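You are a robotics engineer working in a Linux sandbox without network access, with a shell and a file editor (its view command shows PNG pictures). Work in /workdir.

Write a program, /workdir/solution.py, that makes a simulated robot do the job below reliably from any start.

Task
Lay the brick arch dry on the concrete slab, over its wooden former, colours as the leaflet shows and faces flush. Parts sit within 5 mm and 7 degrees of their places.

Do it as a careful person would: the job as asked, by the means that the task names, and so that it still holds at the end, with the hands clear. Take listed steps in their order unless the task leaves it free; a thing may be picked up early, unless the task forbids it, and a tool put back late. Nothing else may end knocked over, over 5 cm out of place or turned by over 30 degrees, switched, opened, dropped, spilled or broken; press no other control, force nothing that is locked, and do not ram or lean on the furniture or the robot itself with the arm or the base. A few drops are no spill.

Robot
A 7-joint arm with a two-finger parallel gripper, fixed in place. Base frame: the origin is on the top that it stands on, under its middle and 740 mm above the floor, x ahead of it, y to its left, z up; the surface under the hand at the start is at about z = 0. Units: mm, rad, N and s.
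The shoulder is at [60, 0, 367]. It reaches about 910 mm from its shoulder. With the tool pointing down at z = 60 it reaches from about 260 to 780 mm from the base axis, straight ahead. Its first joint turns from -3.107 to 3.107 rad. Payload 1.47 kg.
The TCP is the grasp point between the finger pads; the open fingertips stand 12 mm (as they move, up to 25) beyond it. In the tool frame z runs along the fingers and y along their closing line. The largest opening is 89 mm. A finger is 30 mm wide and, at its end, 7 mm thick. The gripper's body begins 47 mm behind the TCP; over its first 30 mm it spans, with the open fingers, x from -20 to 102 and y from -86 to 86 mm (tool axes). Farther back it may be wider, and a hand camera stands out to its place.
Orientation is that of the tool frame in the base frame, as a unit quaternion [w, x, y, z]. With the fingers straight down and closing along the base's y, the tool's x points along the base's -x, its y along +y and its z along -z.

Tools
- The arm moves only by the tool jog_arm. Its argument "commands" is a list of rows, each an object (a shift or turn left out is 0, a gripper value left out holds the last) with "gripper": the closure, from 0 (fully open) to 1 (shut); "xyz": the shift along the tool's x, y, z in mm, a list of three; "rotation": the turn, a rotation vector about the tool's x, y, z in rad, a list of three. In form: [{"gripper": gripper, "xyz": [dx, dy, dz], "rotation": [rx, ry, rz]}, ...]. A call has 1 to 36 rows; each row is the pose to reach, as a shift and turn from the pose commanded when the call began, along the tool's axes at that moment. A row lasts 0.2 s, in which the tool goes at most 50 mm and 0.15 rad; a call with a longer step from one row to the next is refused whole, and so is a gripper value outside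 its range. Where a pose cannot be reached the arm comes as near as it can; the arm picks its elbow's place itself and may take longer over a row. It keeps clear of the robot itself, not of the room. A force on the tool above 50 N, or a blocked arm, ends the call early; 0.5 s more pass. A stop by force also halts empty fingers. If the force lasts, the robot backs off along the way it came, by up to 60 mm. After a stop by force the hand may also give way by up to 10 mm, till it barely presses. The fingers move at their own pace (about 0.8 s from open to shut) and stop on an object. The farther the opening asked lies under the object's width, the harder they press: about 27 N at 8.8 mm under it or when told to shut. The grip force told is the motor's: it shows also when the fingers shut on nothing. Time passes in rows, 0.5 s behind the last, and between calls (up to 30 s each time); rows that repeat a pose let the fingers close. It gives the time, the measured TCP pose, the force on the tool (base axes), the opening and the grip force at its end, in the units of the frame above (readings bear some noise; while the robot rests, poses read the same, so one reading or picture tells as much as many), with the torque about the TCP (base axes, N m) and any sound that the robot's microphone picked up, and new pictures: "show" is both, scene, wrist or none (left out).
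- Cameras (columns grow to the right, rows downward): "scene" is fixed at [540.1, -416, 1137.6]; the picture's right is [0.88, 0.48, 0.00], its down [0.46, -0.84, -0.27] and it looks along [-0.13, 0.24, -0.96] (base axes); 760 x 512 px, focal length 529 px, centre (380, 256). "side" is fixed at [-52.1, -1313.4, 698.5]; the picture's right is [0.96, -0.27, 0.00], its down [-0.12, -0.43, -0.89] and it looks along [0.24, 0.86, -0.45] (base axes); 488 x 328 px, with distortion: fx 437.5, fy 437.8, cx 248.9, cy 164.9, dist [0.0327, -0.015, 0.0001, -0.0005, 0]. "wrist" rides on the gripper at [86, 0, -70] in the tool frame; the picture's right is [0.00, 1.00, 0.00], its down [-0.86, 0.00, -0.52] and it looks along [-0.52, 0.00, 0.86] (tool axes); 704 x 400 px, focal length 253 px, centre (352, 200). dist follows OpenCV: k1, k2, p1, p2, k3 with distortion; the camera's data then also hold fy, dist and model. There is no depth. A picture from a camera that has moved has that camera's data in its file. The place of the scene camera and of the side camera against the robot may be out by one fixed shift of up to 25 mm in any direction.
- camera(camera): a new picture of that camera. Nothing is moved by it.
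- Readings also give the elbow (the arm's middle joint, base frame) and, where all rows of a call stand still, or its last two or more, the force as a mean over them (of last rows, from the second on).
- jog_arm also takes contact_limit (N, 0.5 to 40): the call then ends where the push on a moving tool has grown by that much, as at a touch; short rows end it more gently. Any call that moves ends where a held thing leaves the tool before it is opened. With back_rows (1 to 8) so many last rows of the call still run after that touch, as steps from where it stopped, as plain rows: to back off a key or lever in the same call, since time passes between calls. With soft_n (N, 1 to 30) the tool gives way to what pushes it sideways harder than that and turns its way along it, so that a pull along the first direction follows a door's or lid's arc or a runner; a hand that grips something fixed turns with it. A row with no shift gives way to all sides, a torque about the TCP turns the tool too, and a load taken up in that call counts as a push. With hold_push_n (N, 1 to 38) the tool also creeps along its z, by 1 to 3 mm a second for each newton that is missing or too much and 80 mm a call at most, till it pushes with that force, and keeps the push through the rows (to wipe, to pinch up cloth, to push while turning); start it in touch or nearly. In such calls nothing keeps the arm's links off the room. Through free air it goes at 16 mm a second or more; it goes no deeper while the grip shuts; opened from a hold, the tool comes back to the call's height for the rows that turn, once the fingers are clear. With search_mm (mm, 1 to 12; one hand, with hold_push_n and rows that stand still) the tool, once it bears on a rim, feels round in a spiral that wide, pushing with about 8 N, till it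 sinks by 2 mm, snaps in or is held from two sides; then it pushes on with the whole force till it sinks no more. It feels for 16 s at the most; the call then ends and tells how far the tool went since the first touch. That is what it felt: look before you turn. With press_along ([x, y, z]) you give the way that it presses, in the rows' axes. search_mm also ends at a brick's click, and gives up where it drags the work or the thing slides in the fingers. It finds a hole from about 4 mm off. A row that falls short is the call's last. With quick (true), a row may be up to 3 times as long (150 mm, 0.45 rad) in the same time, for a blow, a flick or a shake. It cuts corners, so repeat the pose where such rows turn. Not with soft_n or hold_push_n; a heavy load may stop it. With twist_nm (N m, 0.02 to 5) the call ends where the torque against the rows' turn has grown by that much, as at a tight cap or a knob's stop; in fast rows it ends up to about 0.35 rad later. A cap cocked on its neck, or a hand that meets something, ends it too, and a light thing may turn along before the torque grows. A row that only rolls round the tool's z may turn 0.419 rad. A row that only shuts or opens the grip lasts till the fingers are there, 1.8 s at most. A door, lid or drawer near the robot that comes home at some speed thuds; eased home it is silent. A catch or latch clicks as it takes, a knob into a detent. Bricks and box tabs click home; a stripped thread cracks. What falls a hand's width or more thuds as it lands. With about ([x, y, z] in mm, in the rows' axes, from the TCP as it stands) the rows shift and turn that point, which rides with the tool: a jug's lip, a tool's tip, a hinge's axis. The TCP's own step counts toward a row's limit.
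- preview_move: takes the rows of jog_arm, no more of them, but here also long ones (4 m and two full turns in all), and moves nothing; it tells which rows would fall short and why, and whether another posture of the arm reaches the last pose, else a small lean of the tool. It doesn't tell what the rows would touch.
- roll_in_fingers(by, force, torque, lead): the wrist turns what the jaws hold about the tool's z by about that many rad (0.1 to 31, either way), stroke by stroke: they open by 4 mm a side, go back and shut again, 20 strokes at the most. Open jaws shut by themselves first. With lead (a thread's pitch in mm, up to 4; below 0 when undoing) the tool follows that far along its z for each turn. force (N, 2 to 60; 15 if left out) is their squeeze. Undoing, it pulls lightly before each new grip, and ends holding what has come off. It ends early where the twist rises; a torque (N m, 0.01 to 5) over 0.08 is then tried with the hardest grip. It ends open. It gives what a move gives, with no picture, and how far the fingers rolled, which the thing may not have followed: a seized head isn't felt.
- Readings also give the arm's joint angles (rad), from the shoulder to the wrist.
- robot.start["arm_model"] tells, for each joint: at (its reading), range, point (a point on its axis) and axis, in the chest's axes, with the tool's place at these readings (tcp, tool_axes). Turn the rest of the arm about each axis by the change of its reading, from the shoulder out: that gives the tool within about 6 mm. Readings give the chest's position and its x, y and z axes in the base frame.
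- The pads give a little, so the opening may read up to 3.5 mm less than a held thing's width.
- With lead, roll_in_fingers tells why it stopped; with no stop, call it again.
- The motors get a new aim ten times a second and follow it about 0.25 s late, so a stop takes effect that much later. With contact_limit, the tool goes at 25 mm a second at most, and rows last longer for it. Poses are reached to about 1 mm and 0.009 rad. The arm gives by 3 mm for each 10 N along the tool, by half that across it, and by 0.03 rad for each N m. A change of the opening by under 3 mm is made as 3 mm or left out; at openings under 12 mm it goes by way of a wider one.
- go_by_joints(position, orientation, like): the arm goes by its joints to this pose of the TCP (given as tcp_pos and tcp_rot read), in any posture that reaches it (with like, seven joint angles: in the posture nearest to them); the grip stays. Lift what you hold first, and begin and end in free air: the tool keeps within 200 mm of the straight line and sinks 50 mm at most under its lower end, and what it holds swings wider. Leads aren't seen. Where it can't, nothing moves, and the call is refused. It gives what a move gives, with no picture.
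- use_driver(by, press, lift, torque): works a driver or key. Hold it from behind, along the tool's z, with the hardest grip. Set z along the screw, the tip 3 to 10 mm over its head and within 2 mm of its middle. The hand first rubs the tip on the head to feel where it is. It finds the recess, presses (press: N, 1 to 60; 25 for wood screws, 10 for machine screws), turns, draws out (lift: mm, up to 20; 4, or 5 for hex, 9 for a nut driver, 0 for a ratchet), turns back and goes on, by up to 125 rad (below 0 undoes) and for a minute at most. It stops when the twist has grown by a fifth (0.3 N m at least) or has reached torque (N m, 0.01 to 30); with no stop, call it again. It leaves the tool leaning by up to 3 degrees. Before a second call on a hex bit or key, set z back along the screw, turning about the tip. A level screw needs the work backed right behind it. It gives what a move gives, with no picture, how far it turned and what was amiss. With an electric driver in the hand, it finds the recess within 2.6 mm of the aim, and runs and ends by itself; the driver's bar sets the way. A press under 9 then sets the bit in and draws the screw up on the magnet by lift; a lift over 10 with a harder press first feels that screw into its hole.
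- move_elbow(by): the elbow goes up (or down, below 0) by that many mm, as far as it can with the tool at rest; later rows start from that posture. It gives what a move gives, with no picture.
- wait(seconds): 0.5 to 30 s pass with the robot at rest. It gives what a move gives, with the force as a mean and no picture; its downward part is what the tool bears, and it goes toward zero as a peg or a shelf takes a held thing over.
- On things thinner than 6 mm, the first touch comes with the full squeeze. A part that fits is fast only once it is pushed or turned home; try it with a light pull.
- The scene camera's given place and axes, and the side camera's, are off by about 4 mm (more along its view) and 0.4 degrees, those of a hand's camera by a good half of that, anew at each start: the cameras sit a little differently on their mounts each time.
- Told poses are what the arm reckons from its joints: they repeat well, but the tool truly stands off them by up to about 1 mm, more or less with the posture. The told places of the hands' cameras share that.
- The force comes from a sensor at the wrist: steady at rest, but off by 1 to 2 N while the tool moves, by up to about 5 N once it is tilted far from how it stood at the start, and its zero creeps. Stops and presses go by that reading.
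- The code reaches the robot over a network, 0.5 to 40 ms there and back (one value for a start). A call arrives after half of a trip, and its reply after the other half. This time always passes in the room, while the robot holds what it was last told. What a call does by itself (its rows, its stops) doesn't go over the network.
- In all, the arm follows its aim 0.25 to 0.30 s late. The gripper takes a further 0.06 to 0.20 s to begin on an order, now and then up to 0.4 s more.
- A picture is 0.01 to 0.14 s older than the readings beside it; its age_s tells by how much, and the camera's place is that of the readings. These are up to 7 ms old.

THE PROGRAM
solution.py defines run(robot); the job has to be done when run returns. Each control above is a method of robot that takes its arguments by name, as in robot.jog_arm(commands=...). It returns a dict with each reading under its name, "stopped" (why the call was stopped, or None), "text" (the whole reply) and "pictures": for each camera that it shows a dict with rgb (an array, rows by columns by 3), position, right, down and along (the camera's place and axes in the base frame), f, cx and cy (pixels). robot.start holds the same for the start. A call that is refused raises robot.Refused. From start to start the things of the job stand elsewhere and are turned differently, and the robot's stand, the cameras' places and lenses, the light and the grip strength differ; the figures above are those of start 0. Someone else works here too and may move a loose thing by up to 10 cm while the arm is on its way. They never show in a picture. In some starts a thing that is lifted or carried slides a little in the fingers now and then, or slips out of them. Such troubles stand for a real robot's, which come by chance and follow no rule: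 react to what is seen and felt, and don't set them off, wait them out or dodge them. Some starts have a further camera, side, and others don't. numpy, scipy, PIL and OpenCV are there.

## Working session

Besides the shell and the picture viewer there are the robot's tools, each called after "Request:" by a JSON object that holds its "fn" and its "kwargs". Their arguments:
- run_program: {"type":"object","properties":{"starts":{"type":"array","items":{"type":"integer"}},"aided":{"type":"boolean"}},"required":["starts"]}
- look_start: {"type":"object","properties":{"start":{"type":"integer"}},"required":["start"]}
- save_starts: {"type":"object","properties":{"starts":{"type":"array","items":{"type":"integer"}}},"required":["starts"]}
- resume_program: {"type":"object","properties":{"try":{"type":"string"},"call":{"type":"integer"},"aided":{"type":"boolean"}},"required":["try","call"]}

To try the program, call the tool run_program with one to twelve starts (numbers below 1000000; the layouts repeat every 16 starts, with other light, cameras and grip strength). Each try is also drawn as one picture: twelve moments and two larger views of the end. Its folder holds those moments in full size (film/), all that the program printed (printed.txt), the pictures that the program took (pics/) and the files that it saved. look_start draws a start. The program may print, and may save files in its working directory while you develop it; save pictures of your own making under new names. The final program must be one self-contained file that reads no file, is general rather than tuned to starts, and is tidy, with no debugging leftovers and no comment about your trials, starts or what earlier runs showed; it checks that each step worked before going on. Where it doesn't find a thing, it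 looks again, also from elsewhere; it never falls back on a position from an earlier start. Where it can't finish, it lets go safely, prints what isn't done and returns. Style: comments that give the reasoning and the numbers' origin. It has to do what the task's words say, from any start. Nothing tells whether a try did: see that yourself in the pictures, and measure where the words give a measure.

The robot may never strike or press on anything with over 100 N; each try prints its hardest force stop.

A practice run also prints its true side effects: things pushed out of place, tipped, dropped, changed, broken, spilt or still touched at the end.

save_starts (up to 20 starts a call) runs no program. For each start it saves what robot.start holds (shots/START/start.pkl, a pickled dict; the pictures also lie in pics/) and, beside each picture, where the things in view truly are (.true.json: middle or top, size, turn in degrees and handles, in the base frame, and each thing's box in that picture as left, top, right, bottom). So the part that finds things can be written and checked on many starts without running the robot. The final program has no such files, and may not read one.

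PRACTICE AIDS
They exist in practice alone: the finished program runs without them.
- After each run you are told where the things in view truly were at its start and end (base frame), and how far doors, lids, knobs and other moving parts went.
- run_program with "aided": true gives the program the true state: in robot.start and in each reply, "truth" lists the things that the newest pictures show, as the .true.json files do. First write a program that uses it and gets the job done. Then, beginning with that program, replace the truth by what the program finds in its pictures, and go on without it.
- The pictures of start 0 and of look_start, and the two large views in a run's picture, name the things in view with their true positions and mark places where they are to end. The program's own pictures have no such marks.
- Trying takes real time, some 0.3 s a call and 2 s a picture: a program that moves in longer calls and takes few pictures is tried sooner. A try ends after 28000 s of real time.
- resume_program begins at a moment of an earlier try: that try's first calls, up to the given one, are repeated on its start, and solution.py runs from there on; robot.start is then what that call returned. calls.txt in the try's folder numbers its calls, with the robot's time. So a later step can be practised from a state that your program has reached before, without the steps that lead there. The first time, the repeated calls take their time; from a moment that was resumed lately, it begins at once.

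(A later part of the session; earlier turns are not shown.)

Request:
{"fn": "run_program", "kwargs": {"starts": [404,407,408,413,402,403,405,414,412,415,400,411]}}

```text
start 404: the program ran to its end; ended at 669 s after 485 calls; force stops 0; side effects: none; picture: runs/017_start404/film.png
truly, at the start (base frame, mm): wooden former middle [211.0, -198.0, 50.0], turned 43.0 degrees; red straight brick middle [575.0, -74.0, 15.0], turned 51.0 degrees; red straight brick middle [430.0, -204.0, 15.0], turned 103.0 degrees; beige straight brick middle [312.0, 64.0, 15.0], turned 45.0 degrees; beige straight brick middle [697.0, -11.0, 15.0], turned 131.0 degrees; red straight brick middle [196.0, -366.0, 15.0], turned -148.0 degrees; red straight brick middle [758.0, 70.0, 15.0], turned -2.0 degrees; beige wedge brick middle [304.0, -231.0, 20.0], turned 57.0 degrees; beige wedge brick middle [587.0, 222.0, 20.0], turned 50.0 degrees; red wedge brick middle [143.0, -305.0, 20.0], turned 48.0 degrees; red wedge brick middle [688.0, 334.0, 20.0], turned 60.0 degrees; beige wedge brick middle [260.0, -446.0, 33.0], turned 172.0 degrees; beige wedge brick middle [695.0, 150.0, 33.0], turned 12.0 degrees; red wedge brick middle [529.0, 306.0, 33.0], turned -148.0 degrees; red wedge brick middle [318.0, 177.0, 33.0], turned 176.0 degrees; grey keystone middle [696.0, 468.0, 42.0], turned -47.0 degrees
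truly, at the end (base frame, mm): wooden former middle [-130.0, -298.0, 87.0], turned -109.0 degrees; red straight brick middle [575.0, -74.0, 15.0], turned 51.0 degrees; red straight brick middle [430.0, -204.0, 15.0], turned 103.0 degrees; beige straight brick middle [312.0, 64.0, 15.0], turned 45.0 degrees; beige straight brick middle [697.0, -11.0, 15.0], turned 131.0 degrees; red straight brick middle [196.0, -366.0, 15.0], turned -148.0 degrees; red straight brick middle [513.0, -153.0, 15.0], turned 27.0 degrees; beige wedge brick middle [304.0, -231.0, 20.0], turned 57.0 degrees; beige wedge brick middle [587.0, 222.0, 20.0], turned 50.0 degrees; red wedge brick middle [143.0, -305.0, 20.0], turned 48.0 degrees; red wedge brick middle [688.0, 334.0, 20.0], turned 60.0 degrees; beige wedge brick middle [260.0, -446.0, 33.0], turned 172.0 degrees; beige wedge brick middle [695.0, 150.0, 33.0], turned 12.0 degrees; red wedge brick middle [529.0, 306.0, 33.0], turned -148.0 degrees; red wedge brick middle [318.0, 177.0, 33.0], turned 176.0 degrees; grey keystone middle [696.0, 468.0, 42.0], turned -47.0 degrees
Stopped: a wooden former is nowhere to be seen.
Not laid: wooden former, red straight brick, red straight brick, beige straight brick, beige straight brick, red straight brick, red straight brick, beige wedge brick, beige wedge brick, red wedge brick, red wedge brick, beige wedge brick, beige wedge brick, red wedge brick, red wedge brick, grey keystone

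start 407: the program ran to its end; ended at 847 s after 609 calls; force stops 0; side effects: none; picture: runs/017_start407/film.png
truly, at the start (base frame, mm): wooden former middle [194.0, -248.0, 87.0], turned -73.0 degrees; red straight brick middle [204.0, 213.0, 15.0], turned -166.0 degrees; red straight brick middle [103.0, 252.0, 15.0], turned -167.0 degrees; beige straight brick middle [436.0, 147.0, 15.0], turned -103.0 degrees; beige straight brick middle [423.0, 616.0, 15.0], turned 26.0 degrees; red straight brick middle [477.0, -47.0, 15.0], turned 173.0 degrees; red straight brick middle [205.0, 458.0, 15.0], turned -69.0 degrees; beige wedge brick middle [257.0, -60.0, 20.0], turned 106.0 degrees; beige wedge brick middle [435.0, 388.0, 20.0], turned 69.0 degrees; red wedge brick middle [416.0, -200.0, 20.0], turned 94.0 degrees; red wedge brick middle [331.0, 578.0, 20.0], turned 91.0 degrees; beige wedge brick middle [384.0, -76.0, 33.0], turned 106.0 degrees; beige wedge brick middle [354.0, 411.0, 33.0], turned -98.0 degrees; red wedge brick middle [404.0, 490.0, 33.0], turned 86.0 degrees; red wedge brick middle [494.0, 498.0, 33.0], turned -111.0 degrees; grey keystone middle [396.0, 713.0, 42.0], turned 2.0 degrees
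truly, at the end (base frame, mm): wooden former middle [305.0, 210.0, 109.0], turned -90.0 degrees; red straight brick middle [305.0, 88.0, 97.0], turned -90.0 degrees; red straight brick middle [305.0, 332.0, 97.0], turned 90.0 degrees; beige straight brick middle [305.0, 331.0, 67.0], turned 90.0 degrees; beige straight brick middle [305.0, 88.0, 67.0], turned 90.0 degrees; red straight brick middle [305.0, 88.0, 37.0], turned 90.0 degrees; red straight brick middle [305.0, 331.0, 37.0], turned -90.0 degrees; beige wedge brick middle [305.0, 328.0, 132.0], turned -90.0 degrees; beige wedge brick middle [305.0, 133.0, 202.0], turned -90.0 degrees; red wedge brick middle [305.0, 107.0, 170.0], turned 90.0 degrees; red wedge brick middle [305.0, 313.0, 170.0], turned 90.0 degrees; beige wedge brick middle [305.0, 92.0, 132.0], turned 90.0 degrees; beige wedge brick middle [305.0, 286.0, 201.0], turned 90.0 degrees; red wedge brick middle [304.0, 251.0, 222.0], turned -90.0 degrees; red wedge brick middle [305.0, 169.0, 223.0], turned 90.0 degrees; grey keystone middle [306.0, 209.0, 239.0], turned 90.0 degrees
The arch is laid.

start 408: the program ran to its end; ended at 714 s after 526 calls; force stops 0; side effects: none; picture: runs/017_start408/film.png
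truly, at the start (base frame, mm): wooden former middle [216.0, -206.0, 87.0], turned -92.0 degrees; red straight brick middle [471.0, 183.0, 15.0], turned 99.0 degrees; red straight brick middle [453.0, 332.0, 15.0], turned 78.0 degrees; beige straight brick middle [420.0, 34.0, 15.0], turned 173.0 degrees; beige straight brick middle [506.0, 685.0, 15.0], turned 96.0 degrees; red straight brick middle [452.0, -105.0, 15.0], turned 129.0 degrees; red straight brick middle [210.0, 472.0, 15.0], turned 21.0 degrees; beige wedge brick middle [206.0, 33.0, 20.0], turned 84.0 degrees; beige wedge brick middle [349.0, 489.0, 20.0], turned 54.0 degrees; red wedge brick middle [322.0, -122.0, 20.0], turned 102.0 degrees; red wedge brick middle [373.0, 608.0, 20.0], turned 92.0 degrees; beige wedge brick middle [392.0, 114.0, 33.0], turned 21.0 degrees; beige wedge brick middle [454.0, 502.0, 33.0], turned -123.0 degrees; red wedge brick middle [154.0, 265.0, 33.0], turned 78.0 degrees; red wedge brick middle [412.0, 726.0, 33.0], turned -172.0 degrees; grey keystone middle [213.0, 615.0, 42.0], turned 98.0 degrees
truly, at the end (base frame, mm): wooden former middle [305.0, 209.0, 109.0], turned 90.0 degrees; red straight brick middle [306.0, 88.0, 37.0], turned -90.0 degrees; red straight brick middle [305.0, 332.0, 37.0], turned -90.0 degrees; beige straight brick middle [306.0, 331.0, 67.0], turned -90.0 degrees; beige straight brick middle [305.0, 88.0, 67.0], turned 90.0 degrees; red straight brick middle [305.0, 88.0, 97.0], turned 89.0 degrees; red straight brick middle [305.0, 332.0, 97.0], turned -90.0 degrees; beige wedge brick middle [305.0, 92.0, 132.0], turned 90.0 degrees; beige wedge brick middle [305.0, 327.0, 132.0], turned 90.0 degrees; red wedge brick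 middle [305.0, 107.0, 170.0], turned 90.0 degrees; red wedge brick middle [305.0, 312.0, 170.0], turned 90.0 degrees; beige wedge brick middle [306.0, 286.0, 202.0], turned -90.0 degrees; beige wedge brick middle [308.0, 133.0, 202.0], turned 90.0 degrees; red wedge brick middle [306.0, 251.0, 222.0], turned -90.0 degrees; red wedge brick middle [308.0, 168.0, 222.0], turned -90.0 degrees; grey keystone middle [305.0, 211.0, 239.0], turned 90.0 degrees
The arch is laid.

start 413: the program ran to its end; ended at 588 s after 660 calls; force stops 0; side effects: none; picture: runs/017_start413/film.png
truly, at the start (base frame, mm): wooden former middle [390.0, -156.0, 87.0], turned -139.0 degrees; red straight brick middle [514.0, -156.0, 15.0], turned 127.0 degrees; red straight brick middle [412.0, 162.0, 15.0], turned 94.0 degrees; beige straight brick middle [448.0, -244.0, 15.0], turned 176.0 degrees; beige straight brick middle [613.0, -31.0, 15.0], turned 88.0 degrees; red straight brick middle [101.0, -417.0, 15.0], turned 127.0 degrees; red straight brick middle [762.0, 407.0, 15.0], turned -73.0 degrees; beige wedge brick middle [210.0, -113.0, 20.0], turned 69.0 degrees; beige wedge brick middle [641.0, 95.0, 20.0], turned 66.0 degrees; red wedge brick middle [146.0, -263.0, 20.0], turned 61.0 degrees; red wedge brick middle [705.0, 331.0, 20.0], turned 43.0 degrees; beige wedge brick middle [307.0, -340.0, 33.0], turned 79.0 degrees; beige wedge brick middle [503.0, 210.0, 33.0], turned 89.0 degrees; red wedge brick middle [533.0, 310.0, 33.0], turned 118.0 degrees; red wedge brick middle [670.0, 212.0, 33.0], turned -80.0 degrees; grey keystone middle [775.0, 199.0, 42.0], turned -136.0 degrees
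truly, at the end (base frame, mm): wooden former middle [435.0, 3.0, 109.0], turned -135.0 degrees; red straight brick middle [349.0, -83.0, 37.0], turned 45.0 degrees; red straight brick middle [349.0, -82.0, 97.0], turned -135.0 degrees; beige straight brick middle [349.0, -82.0, 67.0], turned -135.0 degrees; beige straight brick middle [521.0, 90.0, 67.0], turned 45.0 degrees; red straight brick middle [521.0, 90.0, 37.0], turned -135.0 degrees; red straight brick middle [34.0, -380.0, 15.0], turned -108.0 degrees; beige wedge brick middle [205.0, -356.0, 20.0], turned -157.0 degrees; beige wedge brick middle [641.0, 95.0, 20.0], turned 66.0 degrees; red wedge brick middle [146.0, -263.0, 20.0], turned 61.0 degrees; red wedge brick middle [705.0, 331.0, 20.0], turned 43.0 degrees; beige wedge brick middle [307.0, -340.0, 33.0], turned 79.0 degrees; beige wedge brick middle [503.0, 210.0, 33.0], turned 89.0 degrees; red wedge brick middle [533.0, 310.0, 33.0], turned 118.0 degrees; red wedge brick middle [670.0, 212.0, 33.0], turned -80.0 degrees; grey keystone middle [775.0, 199.0, 42.0], turned -136.0 degrees
Stopped: too many attempts have failed.
Not laid: red straight brick, beige wedge brick, beige wedge brick, red wedge brick, red wedge brick, beige wedge brick, beige wedge brick, red wedge brick, red wedge brick, grey keystone

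start 402: the program ran to its end; ended at 659 s after 475 calls; force stops 0; side effects: none; picture: runs/017_start402/film.png
truly, at the start (base frame, mm): wooden former middle [75.0, -212.0, 87.0], turned -24.0 degrees; red straight brick middle [490.0, 121.0, 15.0], turned -125.0 degrees; red straight brick middle [487.0, 217.0, 15.0], turned -83.0 degrees; beige straight brick middle [491.0, 18.0, 15.0], turned 9.0 degrees; beige straight brick middle [449.0, 325.0, 15.0], turned 105.0 degrees; red straight brick middle [410.0, -100.0, 15.0], turned 153.0 degrees; red straight brick middle [423.0, 420.0, 15.0], turned 108.0 degrees; beige wedge brick middle [220.0, -115.0, 20.0], turned 79.0 degrees; beige wedge brick middle [272.0, 406.0, 20.0], turned 110.0 degrees; red wedge brick middle [320.0, -173.0, 20.0], turned 76.0 degrees; red wedge brick middle [269.0, 534.0, 20.0], turned 58.0 degrees; beige wedge brick middle [402.0, -215.0, 33.0], turned 90.0 degrees; beige wedge brick middle [392.0, 228.0, 33.0], turned -23.0 degrees; red wedge brick middle [177.0, 350.0, 33.0], turned -165.0 degrees; red wedge brick middle [268.0, 714.0, 33.0], turned -152.0 degrees; grey keystone middle [440.0, 601.0, 42.0], turned 54.0 degrees
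truly, at the end (base frame, mm): wooden former middle [305.0, 160.0, 109.0], turned 90.0 degrees; red straight brick middle [304.0, 39.0, 37.0], turned 90.0 degrees; red straight brick middle [304.0, 41.0, 97.0], turned -90.0 degrees; beige straight brick middle [304.0, 39.0, 67.0], turned -90.0 degrees; beige straight brick middle [305.0, 281.0, 67.0], turned 90.0 degrees; red straight brick middle [305.0, 281.0, 97.0], turned -90.0 degrees; red straight brick middle [305.0, 282.0, 37.0], turned 90.0 degrees; beige wedge brick middle [304.0, 83.0, 202.0], turned 90.0 degrees; beige wedge brick middle [304.0, 276.0, 132.0], turned 90.0 degrees; red wedge brick middle [305.0, 119.0, 222.0], turned 90.0 degrees; red wedge brick middle [305.0, 263.0, 171.0], turned 90.0 degrees; beige wedge brick middle [304.0, 236.0, 202.0], turned -90.0 degrees; beige wedge brick middle [305.0, 43.0, 132.0], turned 90.0 degrees; red wedge brick middle [305.0, 57.0, 170.0], turned 90.0 degrees; red wedge brick middle [305.0, 201.0, 222.0], turned -90.0 degrees; grey keystone middle [305.0, 161.0, 239.0], turned 90.0 degrees
The arch is laid.

start 403: the program ran to its end; ended at 697 s after 507 calls; force stops 0; side effects: none; picture: runs/017_start403/film.png
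truly, at the start (base frame, mm): wooden former middle [163.0, -195.0, 87.0], turned 40.0 degrees; red straight brick middle [445.0, -152.0, 15.0], turned -48.0 degrees; red straight brick middle [509.0, -49.0, 15.0], turned -141.0 degrees; beige straight brick middle [433.0, -270.0, 15.0], turned 156.0 degrees; beige straight brick middle [650.0, 54.0, 15.0], turned 151.0 degrees; red straight brick middle [298.0, -279.0, 15.0], turned -135.0 degrees; red straight brick middle [615.0, -103.0, 15.0], turned 47.0 degrees; beige wedge brick middle [258.0, -204.0, 20.0], turned 43.0 degrees; beige wedge brick middle [564.0, 215.0, 20.0], turned 78.0 degrees; red wedge brick middle [201.0, -329.0, 20.0], turned 30.0 degrees; red wedge brick middle [674.0, 260.0, 20.0], turned 37.0 degrees; beige wedge brick middle [280.0, -409.0, 33.0], turned -19.0 degrees; beige wedge brick middle [797.0, 203.0, 33.0], turned 48.0 degrees; red wedge brick middle [330.0, 119.0, 33.0], turned -55.0 degrees; red wedge brick middle [384.0, 195.0, 33.0], turned 142.0 degrees; grey keystone middle [793.0, 87.0, 42.0], turned -114.0 degrees
truly, at the end (base frame, mm): wooden former middle [435.0, 4.0, 109.0], turned -135.0 degrees; red straight brick middle [349.0, -82.0, 37.0], turned -135.0 degrees; red straight brick middle [349.0, -82.0, 97.0], turned 45.0 degrees; beige straight brick middle [349.0, -82.0, 67.0], turned -135.0 degrees; beige straight brick middle [521.0, 90.0, 67.0], turned -135.0 degrees; red straight brick middle [520.0, 90.0, 97.0], turned -135.0 degrees; red straight brick middle [521.0, 90.0, 37.0], turned 45.0 degrees; beige wedge brick middle [352.0, -78.0, 132.0], turned 45.0 degrees; beige wedge brick middle [518.0, 88.0, 132.0], turned 45.0 degrees; red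 wedge brick middle [362.0, -69.0, 171.0], turned 45.0 degrees; red wedge brick middle [507.0, 77.0, 170.0], turned 45.0 degrees; beige wedge brick middle [381.0, -50.0, 202.0], turned 45.0 degrees; beige wedge brick middle [489.0, 58.0, 202.0], turned 45.0 degrees; red wedge brick middle [464.0, 34.0, 222.0], turned -135.0 degrees; red wedge brick middle [406.0, -25.0, 223.0], turned -135.0 degrees; grey keystone middle [434.0, 4.0, 239.0], turned 45.0 degrees
The arch is laid.

start 405: the program ran to its end; ended at 720 s after 536 calls; force stops 0; side effects: none; picture: runs/017_start405/film.png
truly, at the start (base frame, mm): wooden former middle [67.0, -205.0, 87.0], turned 38.0 degrees; red straight brick middle [703.0, -6.0, 15.0], turned 172.0 degrees; red straight brick middle [370.0, -282.0, 15.0], turned 53.0 degrees; beige straight brick middle [509.0, -174.0, 15.0], turned -111.0 degrees; beige straight brick middle [593.0, -97.0, 15.0], turned 159.0 degrees; red straight brick middle [278.0, -384.0, 15.0], turned 179.0 degrees; red straight brick middle [351.0, 104.0, 15.0], turned 83.0 degrees; beige wedge brick middle [195.0, -249.0, 20.0], turned 37.0 degrees; beige wedge brick middle [522.0, 123.0, 20.0], turned 15.0 degrees; red wedge brick middle [77.0, -346.0, 20.0], turned 80.0 degrees; red wedge brick middle [608.0, 242.0, 20.0], turned 72.0 degrees; beige wedge brick middle [196.0, -465.0, 33.0], turned 109.0 degrees; beige wedge brick middle [802.0, 172.0, 33.0], turned 89.0 degrees; red wedge brick middle [763.0, 320.0, 33.0], turned 113.0 degrees; red wedge brick middle [682.0, 106.0, 33.0], turned -48.0 degrees; grey keystone middle [566.0, 18.0, 42.0], turned 151.0 degrees
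truly, at the end (base frame, mm): wooden former middle [365.0, -67.0, 109.0], turned 45.0 degrees; red straight brick middle [451.0, 19.0, 97.0], turned -135.0 degrees; red straight brick middle [278.0, -153.0, 37.0], turned 45.0 degrees; beige straight brick middle [278.0, -153.0, 67.0], turned -135.0 degrees; beige straight brick middle [450.0, 18.0, 67.0], turned -135.0 degrees; red straight brick middle [279.0, -154.0, 97.0], turned -135.0 degrees; red straight brick middle [450.0, 19.0, 37.0], turned 45.0 degrees; beige wedge brick middle [448.0, 15.0, 132.0], turned -135.0 degrees; beige wedge brick middle [419.0, -13.0, 202.0], turned 45.0 degrees; red wedge brick middle [292.0, -140.0, 170.0], turned 45.0 degrees; red wedge brick middle [437.0, 6.0, 170.0], turned 45.0 degrees; beige wedge brick middle [281.0, -152.0, 132.0], turned 44.0 degrees; beige wedge brick middle [311.0, -122.0, 201.0], turned -135.0 degrees; red wedge brick middle [336.0, -97.0, 222.0], turned -135.0 degrees; red wedge brick middle [394.0, -38.0, 222.0], turned -135.0 degrees; grey keystone middle [363.0, -68.0, 239.0], turned 45.0 degrees
The arch is laid.

start 414: the program ran to its end; ended at 848 s after 620 calls; force stops 0; side effects: none; picture: runs/017_start414/film.png
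truly, at the start (base frame, mm): wooden former middle [411.0, -91.0, 87.0], turned -89.0 degrees; red straight brick middle [491.0, 260.0, 15.0], turned 152.0 degrees; red straight brick middle [164.0, 251.0, 15.0], turned 170.0 degrees; beige straight brick middle [401.0, 96.0, 15.0], turned 98.0 degrees; beige straight brick middle [490.0, 140.0, 15.0], turned -63.0 degrees; red straight brick middle [463.0, -287.0, 15.0], turned 62.0 degrees; red straight brick middle [474.0, 370.0, 15.0], turned -19.0 degrees; beige wedge brick middle [263.0, -17.0, 20.0], turned 59.0 degrees; beige wedge brick middle [383.0, 433.0, 20.0], turned 73.0 degrees; red wedge brick middle [234.0, -209.0, 20.0], turned 58.0 degrees; red wedge brick middle [406.0, 618.0, 20.0], turned 89.0 degrees; beige wedge brick middle [500.0, -113.0, 33.0], turned 111.0 degrees; beige wedge brick middle [476.0, 502.0, 33.0], turned 30.0 degrees; red wedge brick middle [138.0, 344.0, 33.0], turned 21.0 degrees; red wedge brick middle [276.0, 496.0, 33.0], turned 102.0 degrees; grey keystone middle [168.0, 713.0, 42.0], turned 143.0 degrees
truly, at the end (base frame, mm): wooden former middle [305.0, 210.0, 109.0], turned -90.0 degrees; red straight brick middle [305.0, 89.0, 37.0], turned 90.0 degrees; red straight brick middle [305.0, 331.0, 97.0], turned -90.0 degrees; beige straight brick middle [305.0, 331.0, 67.0], turned -90.0 degrees; beige straight brick middle [305.0, 89.0, 67.0], turned 90.0 degrees; red straight brick middle [305.0, 88.0, 97.0], turned -90.0 degrees; red straight brick middle [305.0, 331.0, 37.0], turned 90.0 degrees; beige wedge brick middle [305.0, 286.0, 202.0], turned -90.0 degrees; beige wedge brick middle [305.0, 90.0, 132.0], turned -90.0 degrees; red wedge brick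 middle [304.0, 104.0, 170.0], turned 90.0 degrees; red wedge brick middle [306.0, 312.0, 170.0], turned 90.0 degrees; beige wedge brick middle [305.0, 132.0, 201.0], turned 90.0 degrees; beige wedge brick middle [306.0, 327.0, 132.0], turned 90.0 degrees; red wedge brick middle [306.0, 167.0, 222.0], turned -90.0 degrees; red wedge brick middle [304.0, 251.0, 222.0], turned -90.0 degrees; grey keystone middle [306.0, 208.0, 239.0], turned 90.0 degrees
The arch is laid.

start 412: the program ran to its end; ended at 650 s after 481 calls; force stops 0; side effects: none; picture: runs/017_start412/film.png
truly, at the start (base frame, mm): wooden former middle [163.0, -233.0, 87.0], turned -75.0 degrees; red straight brick middle [485.0, 44.0, 15.0], turned 78.0 degrees; red straight brick middle [469.0, 186.0, 15.0], turned -139.0 degrees; beige straight brick middle [487.0, -88.0, 15.0], turned -95.0 degrees; beige straight brick middle [439.0, 391.0, 15.0], turned 115.0 degrees; red straight brick middle [432.0, -337.0, 15.0], turned -98.0 degrees; red straight brick middle [491.0, 572.0, 15.0], turned -82.0 degrees; beige wedge brick middle [361.0, -177.0, 20.0], turned 101.0 degrees; beige wedge brick middle [268.0, 338.0, 20.0], turned 87.0 degrees; red wedge brick middle [282.0, -288.0, 20.0], turned 63.0 degrees; red wedge brick middle [354.0, 496.0, 20.0], turned 91.0 degrees; beige wedge brick middle [486.0, -195.0, 33.0], turned 40.0 degrees; beige wedge brick middle [331.0, 650.0, 33.0], turned 30.0 degrees; red wedge brick middle [172.0, 512.0, 33.0], turned -166.0 degrees; red wedge brick middle [202.0, 651.0, 33.0], turned -123.0 degrees; grey keystone middle [186.0, 379.0, 42.0], turned -27.0 degrees
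truly, at the end (base frame, mm): wooden former middle [306.0, 110.0, 109.0], turned -90.0 degrees; red straight brick middle [306.0, -11.0, 37.0], turned 90.0 degrees; red straight brick middle [305.0, 232.0, 37.0], turned -90.0 degrees; beige straight brick middle [305.0, -12.0, 67.0], turned 90.0 degrees; beige straight brick middle [305.0, 232.0, 67.0], turned 90.0 degrees; red straight brick middle [305.0, -12.0, 97.0], turned 90.0 degrees; red straight brick middle [305.0, 232.0, 97.0], turned 91.0 degrees; beige wedge brick middle [305.0, 227.0, 132.0], turned -90.0 degrees; beige wedge brick middle [306.0, 33.0, 202.0], turned -90.0 degrees; red wedge brick middle [306.0, 7.0, 170.0], turned 90.0 degrees; red wedge brick middle [305.0, 212.0, 170.0], turned 90.0 degrees; beige wedge brick middle [305.0, -7.0, 132.0], turned -90.0 degrees; beige wedge brick middle [306.0, 186.0, 202.0], turned 90.0 degrees; red wedge brick middle [305.0, 151.0, 222.0], turned 90.0 degrees; red wedge brick middle [305.0, 69.0, 223.0], turned 90.0 degrees; grey keystone middle [305.0, 111.0, 239.0], turned -90.0 degrees
The arch is laid.

start 415: the program ran to its end; ended at 775 s after 544 calls; force stops 0; side effects: none; picture: runs/017_start415/film.png
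truly, at the start (base frame, mm): wooden former middle [150.0, -479.0, 87.0], turned 26.0 degrees; red straight brick middle [405.0, -175.0, 15.0], turned -78.0 degrees; red straight brick middle [528.0, -161.0, 15.0], turned -82.0 degrees; beige straight brick middle [310.0, -303.0, 15.0], turned -56.0 degrees; beige straight brick middle [611.0, -32.0, 15.0], turned -2.0 degrees; red straight brick middle [273.0, -391.0, 15.0], turned 28.0 degrees; red straight brick middle [664.0, 58.0, 15.0], turned -47.0 degrees; beige wedge brick middle [136.0, -236.0, 20.0], turned 74.0 degrees; beige wedge brick middle [572.0, 128.0, 20.0], turned 27.0 degrees; red wedge brick middle [117.0, -369.0, 20.0], turned 45.0 degrees; red wedge brick middle [714.0, 169.0, 20.0], turned 73.0 degrees; beige wedge brick middle [-57.0, -286.0, 33.0], turned -75.0 degrees; beige wedge brick middle [716.0, -15.0, 33.0], turned -41.0 degrees; red wedge brick middle [474.0, 232.0, 33.0], turned -98.0 degrees; red wedge brick middle [804.0, 144.0, 33.0], turned 46.0 degrees; grey keystone middle [616.0, 269.0, 42.0], turned 10.0 degrees
truly, at the end (base frame, mm): wooden former middle [364.0, -68.0, 109.0], turned 45.0 degrees; red straight brick middle [279.0, -154.0, 37.0], turned -135.0 degrees; red straight brick middle [450.0, 19.0, 37.0], turned 45.0 degrees; beige straight brick middle [450.0, 18.0, 67.0], turned -135.0 degrees; beige straight brick middle [278.0, -154.0, 67.0], turned -135.0 degrees; red straight brick middle [279.0, -153.0, 97.0], turned 45.0 degrees; red straight brick middle [450.0, 19.0, 97.0], turned 45.0 degrees; beige wedge brick middle [282.0, -151.0, 132.0], turned 45.0 degrees; beige wedge brick middle [447.0, 16.0, 132.0], turned 45.0 degrees; red wedge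 brick middle [437.0, 4.0, 170.0], turned -135.0 degrees; red wedge brick middle [336.0, -97.0, 223.0], turned -135.0 degrees; beige wedge brick middle [311.0, -123.0, 202.0], turned -135.0 degrees; beige wedge brick middle [419.0, -14.0, 202.0], turned 45.0 degrees; red wedge brick middle [292.0, -141.0, 171.0], turned -135.0 degrees; red wedge brick middle [393.0, -38.0, 222.0], turned 45.0 degrees; grey keystone middle [364.0, -68.0, 239.0], turned -135.0 degrees
The arch is laid.

start 400: the program ran to its end; ended at 658 s after 467 calls; force stops 0; side effects: none; picture: runs/017_start400/film.png
truly, at the start (base frame, mm): wooden former middle [22.0, -223.0, 87.0], turned 28.0 degrees; red straight brick middle [421.0, -181.0, 15.0], turned 173.0 degrees; red straight brick middle [549.0, -134.0, 15.0], turned -86.0 degrees; beige straight brick middle [252.0, -405.0, 15.0], turned -64.0 degrees; beige straight brick middle [625.0, -41.0, 15.0], turned 117.0 degrees; red straight brick middle [145.0, -539.0, 15.0], turned 143.0 degrees; red straight brick middle [689.0, 100.0, 15.0], turned 25.0 degrees; beige wedge brick middle [286.0, -284.0, 20.0], turned 14.0 degrees; beige wedge brick middle [585.0, 115.0, 20.0], turned 42.0 degrees; red wedge brick middle [171.0, -319.0, 20.0], turned 50.0 degrees; red wedge brick middle [644.0, 210.0, 20.0], turned 34.0 degrees; beige wedge brick middle [-45.0, -370.0, 33.0], turned -78.0 degrees; beige wedge brick middle [586.0, 306.0, 33.0], turned 108.0 degrees; red wedge brick middle [339.0, 93.0, 33.0], turned 160.0 degrees; red wedge brick middle [408.0, 173.0, 33.0], turned -48.0 degrees; grey keystone middle [512.0, 153.0, 42.0], turned 148.0 degrees
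truly, at the end (base frame, mm): wooden former middle [364.0, -67.0, 109.0], turned 45.0 degrees; red straight brick middle [278.0, -154.0, 37.0], turned 45.0 degrees; red straight brick middle [450.0, 19.0, 37.0], turned 45.0 degrees; beige straight brick middle [278.0, -154.0, 67.0], turned -135.0 degrees; beige straight brick middle [450.0, 19.0, 67.0], turned 45.0 degrees; red straight brick middle [278.0, -153.0, 97.0], turned -135.0 degrees; red straight brick middle [450.0, 18.0, 97.0], turned 45.0 degrees; beige wedge brick middle [447.0, 16.0, 132.0], turned -135.0 degrees; beige wedge brick middle [281.0, -151.0, 132.0], turned -134.0 degrees; red wedge brick middle [437.0, 5.0, 170.0], turned -135.0 degrees; red wedge brick middle [292.0, -140.0, 170.0], turned -135.0 degrees; beige wedge brick middle [310.0, -122.0, 202.0], turned -135.0 degrees; beige wedge brick middle [418.0, -13.0, 202.0], turned -135.0 degrees; red wedge brick middle [393.0, -39.0, 223.0], turned -135.0 degrees; red wedge brick middle [335.0, -97.0, 222.0], turned -135.0 degrees; grey keystone middle [363.0, -68.0, 239.0], turned 45.0 degrees
The arch is laid.

start 411: the program ran to its end; ended at 735 s after 553 calls; force stops 0; side effects: arch wedge2a on the floor; picture: runs/017_start411/film.png
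truly, at the start (base frame, mm): wooden former middle [222.0, -183.0, 87.0], turned -81.0 degrees; red straight brick middle [513.0, 408.0, 15.0], turned 77.0 degrees; red straight brick middle [443.0, 237.0, 15.0], turned 169.0 degrees; beige straight brick middle [494.0, -197.0, 15.0], turned -64.0 degrees; beige straight brick middle [401.0, 366.0, 15.0], turned 179.0 degrees; red straight brick middle [399.0, -67.0, 15.0], turned 15.0 degrees; red straight brick middle [486.0, 535.0, 15.0], turned -135.0 degrees; beige wedge brick middle [308.0, -66.0, 20.0], turned 82.0 degrees; beige wedge brick middle [380.0, 494.0, 20.0], turned 75.0 degrees; red wedge brick middle [351.0, -167.0, 20.0], turned 68.0 degrees; red wedge brick middle [323.0, 630.0, 20.0], turned 56.0 degrees; beige wedge brick middle [518.0, -32.0, 33.0], turned 13.0 degrees; beige wedge brick middle [249.0, 464.0, 33.0], turned 70.0 degrees; red wedge brick middle [150.0, 485.0, 33.0], turned 57.0 degrees; red wedge brick middle [205.0, 687.0, 33.0], turned -68.0 degrees; grey keystone middle [153.0, 269.0, 42.0], turned 128.0 degrees
truly, at the end (base frame, mm): wooden former middle [305.0, 210.0, 109.0], turned 90.0 degrees; red straight brick middle [306.0, 89.0, 37.0], turned -90.0 degrees; red straight brick middle [305.0, 332.0, 37.0], turned -90.0 degrees; beige straight brick middle [305.0, 89.0, 67.0], turned 90.0 degrees; beige straight brick middle [306.0, 332.0, 67.0], turned 90.0 degrees; red straight brick middle [305.0, 89.0, 97.0], turned -90.0 degrees; red straight brick middle [306.0, 331.0, 97.0], turned -90.0 degrees; beige wedge brick middle [305.0, 93.0, 132.0], turned 90.0 degrees; beige wedge brick middle [306.0, 328.0, 132.0], turned 90.0 degrees; red wedge brick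 middle [305.0, 108.0, 170.0], turned 90.0 degrees; red wedge brick middle [305.0, 313.0, 170.0], turned 90.0 degrees; beige wedge brick middle [829.0, 349.0, -715.0], turned 86.0 degrees; beige wedge brick middle [305.0, 287.0, 202.0], turned -90.0 degrees; red wedge brick middle [150.0, 485.0, 33.0], turned 57.0 degrees; red wedge brick middle [205.0, 687.0, 33.0], turned -68.0 degrees; grey keystone middle [153.0, 269.0, 42.0], turned 128.0 degrees
Stopped: a beige wedge brick is nowhere to be seen.
Not laid: beige wedge brick, red wedge brick, red wedge brick, grey keystone
```

```bash
cd /workdir; grep -v "^    jog" runs/017_start404/log.txt | cut -c1-220 | head -60; cat v/fz_move.txt v/fz_drop.txt
```

```text
start 1348.1
slab [435.59   4.02  21.19] [ 0.   -0.    0.79] mount [-0.31  0.05  2.21] [0.69 2.91 0.15] 17 leaflet [495.74 435.43  50.86] 0.97
found 16 missing
MOVE 0 wooden former [ 221.98 -208.29   55.82] -> [435.5    3.87 124.19] cost 2.01 w 44.0 lean 70 0 real 1501.43
  refit wooden former [ 222.72 -208.13   56.18] moved [0.73 0.16 0.37] 4.42 match 0.97 False
MOVE 0 wooden former [ 222.72 -208.13   56.18] -> [435.5    3.87 124.19] cost 2.04 w 44.0 lean 70 0 real 1531.74
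  refit wooden former [ 224.09 -207.35   56.75] moved [1.37 0.78 0.57] 0.64 match 0.97 False
  held [ 0.93 -0.17  1.35] [ 0.21 -0.01  0.01] match 0.91
  slid? [0.17 0.1 ] match 0.93 0.92
  drift [-0.22  0.2  -0.2 ] [-0.01  0.2   0.17] 0.89
  at [-0.26 -0.12 20.78] 0.22 F [-0.5  0.3  1.1]
  slid? [0.21 0.06] match 0.9 0.91
  at [ 2.9   0.37 20.01] 0.02 F [-0.1  0.1  0.5]
  slid? [0.29 0.15] match 0.93 0.89
  at [-3.65  0.27 20.63] 0.13 F [-0.5  0.1  0.8]
  slid? [0.4 0.1] match 0.89 0.9
  at [5.91 0.71 6.2 ] 0.02 F [-0.2  0.1  0.7]
  slid? [0.34 0.12] match 0.93 0.9
  at [5.66 0.79 6.02] 0.17 F [-0.3 -0.4  1. ]
  slid? [0.34 0.02] match 0.9 0.88
  outcome blocked
  held [ 0.04 -0.16 -0.31] [ 0.   -0.01 -0.01] match 0.9
  held [-0.14 -0.02 -0.1 ] [-0.01 -0.01  0.04] match 0.95
  slid? [0.17 0.1 ] match 0.95 0.95
  slid? [0.08 0.05] match 0.96 0.96
  at [0.28 0.25 5.69] 0.23 F [0.1 0.4 1. ]
  slid? [0.25 0.18] match 0.95 0.94
  at [ 0.36 -0.19  5.66] 0.19 F [0.3 0.4 1.1]
  slid? [0.25 0.16] match 0.96 0.95
  at [0.26 0.12 5.52] 0.12 F [0.1 0.  1.1]
  slid? [0.28 0.2 ] match 0.95 0.96
  at [ 0.4  -0.31  5.62] 0.12 F [-0.1  0.   1.1]
  slid? [0.35 0.19] match 0.96 0.96
  at [-0.52 -0.09  5.63] 0.12 F [ 0.1 -0.1  0.7]
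  slid? [0.35 0.22] match 0.94 0.96
  outcome blocked
  held [ 0.28 -0.32 -0.03] [-0.05 -0.02  0.28] match 0.96
  held [0.1  0.15 0.06] [-0.06 -0.02 -0.1 ] match 0.94
  slid? [0.17 0.12] match 0.95 0.96
  slid? [0.07 0.03] match 0.96 0.96
  at [-0.32  0.13  5.32] 0.19 F [ 0.3 -0.1  0.7]
  slid? [0.13 0.11] match 0.94 0.96
  at [-0.28  0.27  5.42] 0.26 F [0.1 0.  1.1]
  slid? [0.14 0.12] match 0.96 0.96
  at [-0.14 -0.16  5.32] 0.26 F [ 0.2 -0.2  0.8]
  slid? [0.11 0.1 ] match 0.96 0.96
  at [-0.01  0.13  5.11] 0.41 F [ 0.  -0.2  1. ]
  slid? [0.15 0.12] match 0.96 0.96
  at [0.16 0.21 4.96] 0.29 F [0.1 0.1 0.8]
  slid? [0.27 0.22] match 0.95 0.96
  outcome blocked
  held [ 0.09  0.21 -0.1 ] [-0.01 -0.02 -0.21] match 0.96
  held [-0.01  0.08 -0.11] [-0.01 -0.02 -0.04] match 0.95
  slid? [0.12 0.06] match 0.96 0.96
  slid? [0.18 0.12] match 0.96 0.96
  at [-0.14 -0.69  5.07] 0.08 F [0.2 0.1 0.9]
  slid? [0.08 0.05] match 0.95 0.96
  at [ 0.29 -0.55  5.07] 0.08 F [0.  0.2 1.1]
  slid? [0.08 0.07] match 0.96 0.96
  at [-0.29  0.38  4.95] 0.24 F [0.1 0.3 0.9]
move bad 0 of 96
104 beige wedge brick [208.  17.  21.] up[-1.   0.   0.2] 1 TROUBLE 11 there is no way to bring a beige wedge brick 17s 17
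161 grey keystone [185. 169.  23.] up[-1.   0.   0.2] 1 TROUBLE 15 there is no way to bring a grey keystone 24s 24
162 beige wedge brick [212. 145.  21.] up[-1.   0.   0.2] 1 TROUBLE 8 there is no way to bring a beige wedge brick 23s 23
drop bad 3 of 96
```

```bash
cd /workdir; grep -v "^    jog" runs/017_start413/log.txt | cut -c1-200 | sed -n '/^MOVE 6/,$p' | head -70
```

```text
MOVE 6 red straight brick [763.69 405.72  15.06] -> [607.9  -54.97  15.  ] cost 3.62 w 68.0 lean 30 30 real 1838.82
  refit red straight brick [763.24 405.78  14.87] moved [-0.45  0.07 -0.18] 0.22 match 0.96 True
  SKEW 16.0 68.0 78.8
  held [ 2.35 -0.13 -3.15] [-0.02 -4.7   0.08] match 0.23
  cannot put False True 12.58
  held [ 1.9   0.04 -2.81] [-0.01 -4.26  0.01] match 0.24
  held [-10.25  -0.4    9.69] [  0.06 -49.74   0.05] match 0.23
  cannot put False True 12.76
  held [-17.32   1.15  13.57] [ -0.22 -52.11  -0.11] match 0.19
  held [-16.82  -1.79  13.98] [ 0.14 -1.78  0.37] match 0.24
  cannot put False True 12.76
  held [-8.23 -1.96  6.95] [  0.03 -48.05   0.42] match 0.28
  held [-10.61  -0.25  10.02] [ -0.02 -49.66   0.04] match 0.24
  cannot put False True 12.76
  held [-11.04   0.13  10.73] [ -0.07 -54.42  -0.03] match 0.21
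  held [-13.03  -1.81  12.27] [0.08 5.63 0.39] match 0.21
  cannot put False True 12.76
  held [-13.93  -0.78  10.91] [-0.01 -1.39  0.22] match 0.2
  held [-15.58  -2.21  13.75] [0.13 2.36 0.48] match 0.25
  cannot put False True 12.76
  held [-15.85  -1.78  13.5 ] [ 0.2  -0.68  0.29] match 0.23
  held [-13.46  -1.46  11.93] [0.11 1.57 0.25] match 0.27
  cannot put False True 12.76
  held [-13.81  -1.3   10.66] [0.08 9.44 0.24] match 0.23
  held [-8.38 -2.01  6.84] [  0.06 -48.21   0.37] match 0.25
  cannot put False True 12.76
  held [-10.79  -0.29  10.05] [ -0.   -50.18   0.03] match 0.26
  held [-13.81  -1.39  12.  ] [0.09 1.25 0.23] match 0.26
  cannot put False True 12.76
  held [-7.03 -1.56  7.24] [  0.33 -50.03  -0.01] match 0.3
  held [-10.6  -0.3   9.9] [  0.04 -49.83   0.02] match 0.21
  cannot put False True 12.76
  held [-14.45  -1.82  12.66] [0.13 4.39 0.35] match 0.25
  held [-12.17  -0.59   9.6 ] [  0.07 -52.25   0.02] match 0.22
  cannot put False True 12.76
  held [-8.56 -2.09  6.92] [  0.03 -47.89   0.44] match 0.25
  held [-14.89  -1.52  12.59] [ 0.08 -0.77  0.33] match 0.24
  cannot put False True 12.76
  held [-11.91  -0.55   9.56] [  0.06 -52.27   0.01] match 0.24
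  held [-17.07   1.04  13.25] [ -0.22 -52.24  -0.08] match 0.24
  cannot put False True 12.76
  held [-16.08  -1.55  12.89] [ 0.12 -0.45  0.29] match 0.23
  held [-13.41  -1.51  11.8 ] [0.05 1.36 0.32] match 0.24
  cannot put False True 12.76
  held [-13.12   0.07  11.02] [ -0.01 -50.97  -0.05] match 0.23
  held [-7.79 -1.81  7.22] [  0.01 -47.86   0.34] match 0.26
  cannot put False True 12.76
  held [-17.11   1.34  13.79] [ -0.27 -51.46  -0.15] match 0.24
  held [-11.86  -0.53   9.59] [ -0.   -52.12   0.11] match 0.28
  cannot put False True 12.76
  held [-18.03   1.53  14.22] [ -0.35 -51.92  -0.14] match 0.25
  held [-7.05 -1.57  7.22] [  0.36 -50.17  -0.01] match 0.3
  cannot put False True 12.76
  held [-11.53  -0.16  10.38] [ -0.04 -50.32   0.01] match 0.25
  held [-14.06  -1.2   10.94] [ 0.1  18.69  0.27] match 0.24
  cannot put False True 12.76
  held [-17.78   1.59  14.28] [ -0.34 -51.56  -0.17] match 0.27
  held [-10.72  -0.08  10.24] [ -0.   -49.51  -0.02] match 0.23
  cannot put False True 12.76
  held [-18.01   1.62  14.44] [ -0.36 -51.48  -0.13] match 0.23
  held [-10.49  -0.39   9.81] [  0.05 -49.84   0.  ] match 0.24
  cannot put False True 12.76
  held [-15.28  -1.88  13.14] [0.13 2.02 0.38] match 0.25
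  held [-8.3  -2.03  7.11] [ -0.15 -46.39   0.6 ] match 0.27
  cannot put False True 12.76
  held [-17.98   1.62  14.43] [ -0.34 -51.37  -0.17] match 0.27
  held [-17.45   1.36  13.84] [ -0.29 -51.93  -0.16] match 0.26
  cannot put False True 12.76
  held [-12.96   0.46  11.64] [ -0.09 -50.19  -0.08] match 0.21
  held [-7.54 -1.75  7.01] [ -0.02 -47.46   0.42] match 0.28
```

```bash
cd /workdir; cat runs/017_start411/log.txt | cut -c1-220 | grep -B28 -A12 DROPPED | head -120
```

```text
    jog swing 49.1 [ 553.4 -147.6  356.7] err [-0.62 -0.67  0.32] 1.91 jerr 0.01 w 88.8 
    jog swing 50.7 [464.3 163.5 334.9] err [-0.76 -0.39 -0.19] 4.43 jerr 0.02 w 88.8 
    jog swing 53.0 [233.4 311.1 313.3] err [0.05 0.16 0.05] 5.41 jerr 0.02 w 88.8 
    jog swing 54.5 [316.8 215.  299.2] err [-0.31 -0.33  0.49] 5.87 jerr 0.01 w 88.8 
    jog swing 56.0 [377.7 118.6 315.1] err [ 0.46 -0.27  0.54] 5.52 jerr 0.06 w 88.8 
    jog swing 59.5 [398.2 293.5 312.9] err [-0.14  0.24 -0.36] 1.78 jerr 0.03 w 88.8 
    jog swing 63.1 [222.3 297.3 314.6] err [-0.42  0.16  0.04] 5.14 jerr 0.08 w 88.8 
    jog swing 64.8 [309.9 223.2 298.8] err [ 0.35 -0.36 -0.06] 4.45 jerr 0.03 w 88.8 
    jog swing 66.2 [392.7 127.6 313.8] err [0.29 0.17 0.55] 2.77 jerr 0.02 w 88.8 
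slab [305.51 210.55  20.52] [ 0.   -0.    1.57] mount [ 0.55  1.31 -1.11] [-3.12  3.29 -0.93] 18 leaflet [ 49.79 487.29  50.26] 0.89
found 16 missing
MOVE 0 wooden former [ 222.05 -182.32  103.23] -> [305.47 210.48 123.52] cost 0.27 w 44.0 lean 0 0 real 1513.39
    jog 86.8 1 [392.4 127.6 313.4] err [-0.15  0.09 -0.12] 2.67 F [-0.5  0.4  0. ] w 62.8 elb 2 
    jog swing 89.7 [412.4 -85.3 272.1] err [-0.43 -0.18 -0.37] 4.01 jerr 0.02 w 62.8 
    jog swing 92.5 [ 301.6 -272.2  231.2] err [-0.34 -0.09 -0.49] 3.88 jerr 0.05 w 62.8 
    jog 94.3 6 [ 221.8 -182.4  231.1] err [-0.31 -0.07 -0.56] 3.37 F [-0.1  0.4  0.4] w 62.8 elb 6 
  refit wooden former [ 222.21 -183.01  102.75] moved [ 0.15 -0.69 -0.48] 0.1 match 0.97 True
    jog 95.3 2 [ 222.4 -183.   216.8] err [0.21 0.03 0.62] 6.76 F [-0.3  0.3  0. ] w 62.8 elb 7 
    jog 98.7 5 [ 222.2 -182.8  151.1] err [ 0.    0.22 -0.08] 6.39 F [-0.4  0.5  0.4] w 62.8 elb 7 
    jog 99.9 1 [ 222.2 -182.9  151.2] err [0.   0.01 0.06] 7.02 F [-0.5 -0.1  0.5] w 43.9 elb 6 
    jog 101.8 7 [ 222.1 -183.4  201.4] err [-0.1  -0.38  0.22] 4.5 F [-0.5  0.2 -3.6] w 43.9 elb 7 
    jog 104.1 8 [ 321.9 -295.2  251.9] err [0.34 0.33 0.61] 4.79 F [-0.4  0.4 -3.4] w 43.9 elb 3 
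    jog swing 106.7 [ 411.5 -118.2  250.1] err [0.16 0.45 0.1 ] 7.3 jerr 0.03 w 43.9 
    jog swing 109.3 [400.1  66.3 249.2] err [-0.56 -0.13 -0.83] 6.13 jerr 0.02 w 43.9 
    jog swing 111.8 [305.5 210.4 251.6] err [ 0.05  0.05 -0.38] 5.88 jerr 0.04 w 43.9 
  held [ 0.03 -0.06 -0.35] [-0.05  0.    0.09] match 0.65
    jog 114.0 4 [305.1 209.9 226.3] err [-0.22 -0.47 24.68] 5.5 F [-0.2  0.7  0.1] w 30.0 elb 4 stopped in row 2: the held thing left the tool; the commanded pose is now the measured one
    jog 114.8 1 [305.1 209.9 226.3] err [0. 0. 0.] 2.0 F [-0.3  0.6  0.1] w 30.0 elb 4 
  DROPPED [305.17 209.98 178.2 ]
    jog 118.0 5 [305.3 209.9 286.6] err [0.2 0.  0.3] 2.24 F [-0.5  0.5  0. ] w 30.0 elb 7 
  outcome dropped
    jog 119.3 1 [305.3 210.  286.5] err [0.1  0.1  0.05] 1.12 F [-0.6  0.5 -0.1] w 88.4 elb 7 
    jog swing 123.2 [327.  287.5 333.8] err [-0.02  0.04 -0.2 ] 4.71 jerr 0.02 w 88.4 
    jog swing 124.9 [449.6 307.9 334.6] err [ 0.54 -0.49  0.08] 2.66 jerr 0.0 w 88.4 
    jog swing 126.5 [337.5 259.2 378.2] err [ 0.3  -0.26 -0.02] 3.34 jerr 0.04 w 88.4 
    jog swing 128.0 [256.6 210.1 333.3] err [-0.44 -0.5  -0.25] 7.42 jerr 0.05 w 88.4 
    jog swing 129.5 [347.9 220.5 363.7] err [ 1.09  0.12 -0.33] 4.94 jerr 0.03 w 88.4 
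    jog swing 131.1 [479.6 209.8 334.4] err [ 0.34 -0.42 -0.12] 2.58 jerr 0.01 w 88.4 
    jog swing 133.0 [449.1 112.5 334.3] err [ 0.38  0.35 -0.23] 1.47 jerr 0.13 w 88.4 
    jog swing 135.8 [326.5 133.3 333.9] err [-0.26 -0.25 -0.09] 1.75 jerr 0.0 w 88.4 
  refit wooden former [305.13 210.27 125.18] moved [-0.33 -0.21  1.66] 0.36 match 0.97 False
--
    jog 505.6 5 [305.3 290.3 217.4] err [ 0.01 -0.22  1.08] 1.28 F [-0.8  0.6 -0.8] w 50.1 elb 1 
  at [-0.55  0.16  1.14] 0.08 F [0.  0.4 0.8]
  outcome seated
    jog 506.8 1 [305.5 290.5 216.5] err [ 0.2   0.09 -0.36] 0.64 F [-0.9  0.2  1.2] w 64.4 elb 1 
    jog 508.9 8 [305.5 317.9 291.8] err [-0.01 -0.28  0.08] 0.32 F [-1.2  0.3  0.8] w 64.4 elb 1 
  refit beige wedge brick [305.88 288.8  202.47] moved [ 0.49  1.08 -2.  ] 0.48 match 0.95 False
  drift [-0.13  0.08  0.03] [ 0.01 -0.02  0.26] 0.95
  LAID [(11, array([ 0.66, -0.43, -0.89]), 0.5)]
MOVE 12 beige wedge brick [518.4  -31.35  35.91] -> [305.31 132.6  203.24] cost 0.53 w 50.0 lean 20 20 real 1962.6
    jog 511.0 1 [305.6 317.8 291.6] err [ 0.1  -0.24 -0.16] 0.16 F [-1.2  0.4  0.8] w 68.4 elb 1 
    jog swing 513.6 [433.4 189.5 258.4] err [-0.81 -0.14  0.14] 2.07 jerr 0.02 w 68.4 
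    jog swing 516.2 [485.2 -39.4 250.9] err [-0.11 -0.35 -0.57] 2.11 jerr 0.02 w 68.4 
    jog 518.0 6 [484.6 -38.1 126.2] err [-0.61  0.91 -0.22] 2.03 F [-0.7  0.6  0.5] w 68.4 elb 8 
  refit beige wedge brick [518.51 -31.17  35.8 ] moved [ 0.11  0.18 -0.11] 0.31 match 0.95 True
    jog 519.1 2 [490.5 -37.8 112.1] err [ 0.19  0.04 -0.1 ] 2.33 F [-0.8  0.3  0.6] w 68.4 elb 15 
    jog 522.4 5 [512.1 -33.4  51.3] err [ 0.13 -0.69  0.18] 0.72 F [-1.1  0.3  0.6] w 68.4 elb 27 
    jog 524.0 1 [512.1 -33.4  51.3] err [ 0.06 -0.34  0.09] 0.36 F [-1.2  0.6  1. ] w 50.1 elb 27 
    jog 526.0 7 [512.1 -32.9 101.6] err [ 0.13 -0.19  0.48] 0.72 F [-0.9  0.5 -2. ] w 50.1 elb 126 
    jog 527.2 3 [511.8 -32.4 151.8] err [-0.24  0.41  0.44] 0.36 F [-1.1  0.2 -1.9] w 50.1 elb 151 
    jog 528.4 2 [511.7 -32.9 176.8] err [-0.22 -0.3   0.22] 0.18 F [-1.   0.3 -2.1] w 50.1 elb 162 
    jog swing 530.5 [ 534.7 -128.5  171.4] err [-0.79  0.26 -0.2 ] 6.05 jerr 0.07 w 50.1 
    jog swing 532.4 [540.3 -87.2 194.2] err [-0.01  0.32 -0.22] 5.1 jerr 0.02 w 50.1 
    jog swing 534.5 [446.4  22.6 174.6] err [-0.85 -0.17 -0.39] 1.74 jerr 0.1 w 50.1 
    jog swing 536.0 [470.5 -21.4 180.9] err [-0.13 -0.01  0.12] 3.06 jerr 0.09 w 50.1 
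    jog swing 537.5 [461.6   9.4 181.9] err [-0.65 -0.31 -0.47] 6.81 jerr 0.1 w 50.1 
    jog swing 539.1 [450.4 117.6 200.2] err [0.31 0.1  0.2 ] 2.64 jerr 0.02 w 50.1 
    jog swing 541.4 [395.8 167.2 264.9] err [ 0.36 -0.47  1.19] 6.73 jerr 0.01 w 35.6 the held thing left the tool; the commanded pose is now the measured one
    jog 542.1 1 [395.7 167.2 264.7] err [-0.1  0.  -0.2] 0.0 F [-1.  -0.4  0.2] w 35.6 elb 2 
  DROPPED [400.33 175.54 250.72]
    jog 545.3 5 [395.6 167.3 324.9] err [-0.15  0.1   0.1 ] 0.0 F [-0.8 -0.6  0.7] w 35.6 elb 8 
    jog 546.7 1 [395.6 167.3 324.7] err [-0.07  0.05 -0.15] 0.0 F [-1.  -0.6  0.7] w 88.8 elb 8 
    jog swing 549.0 [326.8 287.8 333.8] err [-0.22  0.34 -0.2 ] 2.47 jerr 0.04 w 88.8 
    jog swing 550.6 [449.6 308.3 334.3] err [ 0.54 -0.09 -0.22] 3.34 jerr 0.03 w 88.8 
    jog swing 552.3 [337.1 258.9 377.5] err [-0.2  -0.47  0.05] 6.05 jerr 0.03 w 88.8 
    jog swing 553.8 [256.8 210.4 333. ] err [-0.24 -0.2  -0.55] 2.8 jerr 0.05 w 88.8 
    jog swing 555.3 [346.7 220.3 363.9] err [-0.37 -0.1   0.11] 2.43 jerr 0.04 w 88.8 
    jog swing 556.8 [479.3 210.5 334.2] err [ 0.04  0.28 -0.32] 4.4 jerr 0.0 w 88.8 
    jog swing 558.2 [448.4 112.2 334.7] err [-0.32  0.05  0.17] 2.73 jerr 0.12 w 88.8 
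    jog swing 560.2 [326.3 133.1 333.6] err [-0.46 -0.45 -0.39] 3.91 jerr 0.0 w 88.8 
  ARCH [[1.5, 0.2], [0.7, 0.8], [1.4, 0.9], [0.8, 0.8], [0.7, 1.0], [1.1, 0.4], [0.6, 1.1], [1.3, 0.7], [0.4, 0.4], [0.5, 0.6], [0.5, 0.7], [0.8, 0.5], [82.6, 40.4], [83.3, 39.6], [82.8, 39.7], [255.0, 38.2]]
found 15 missing beige wedge brick
```

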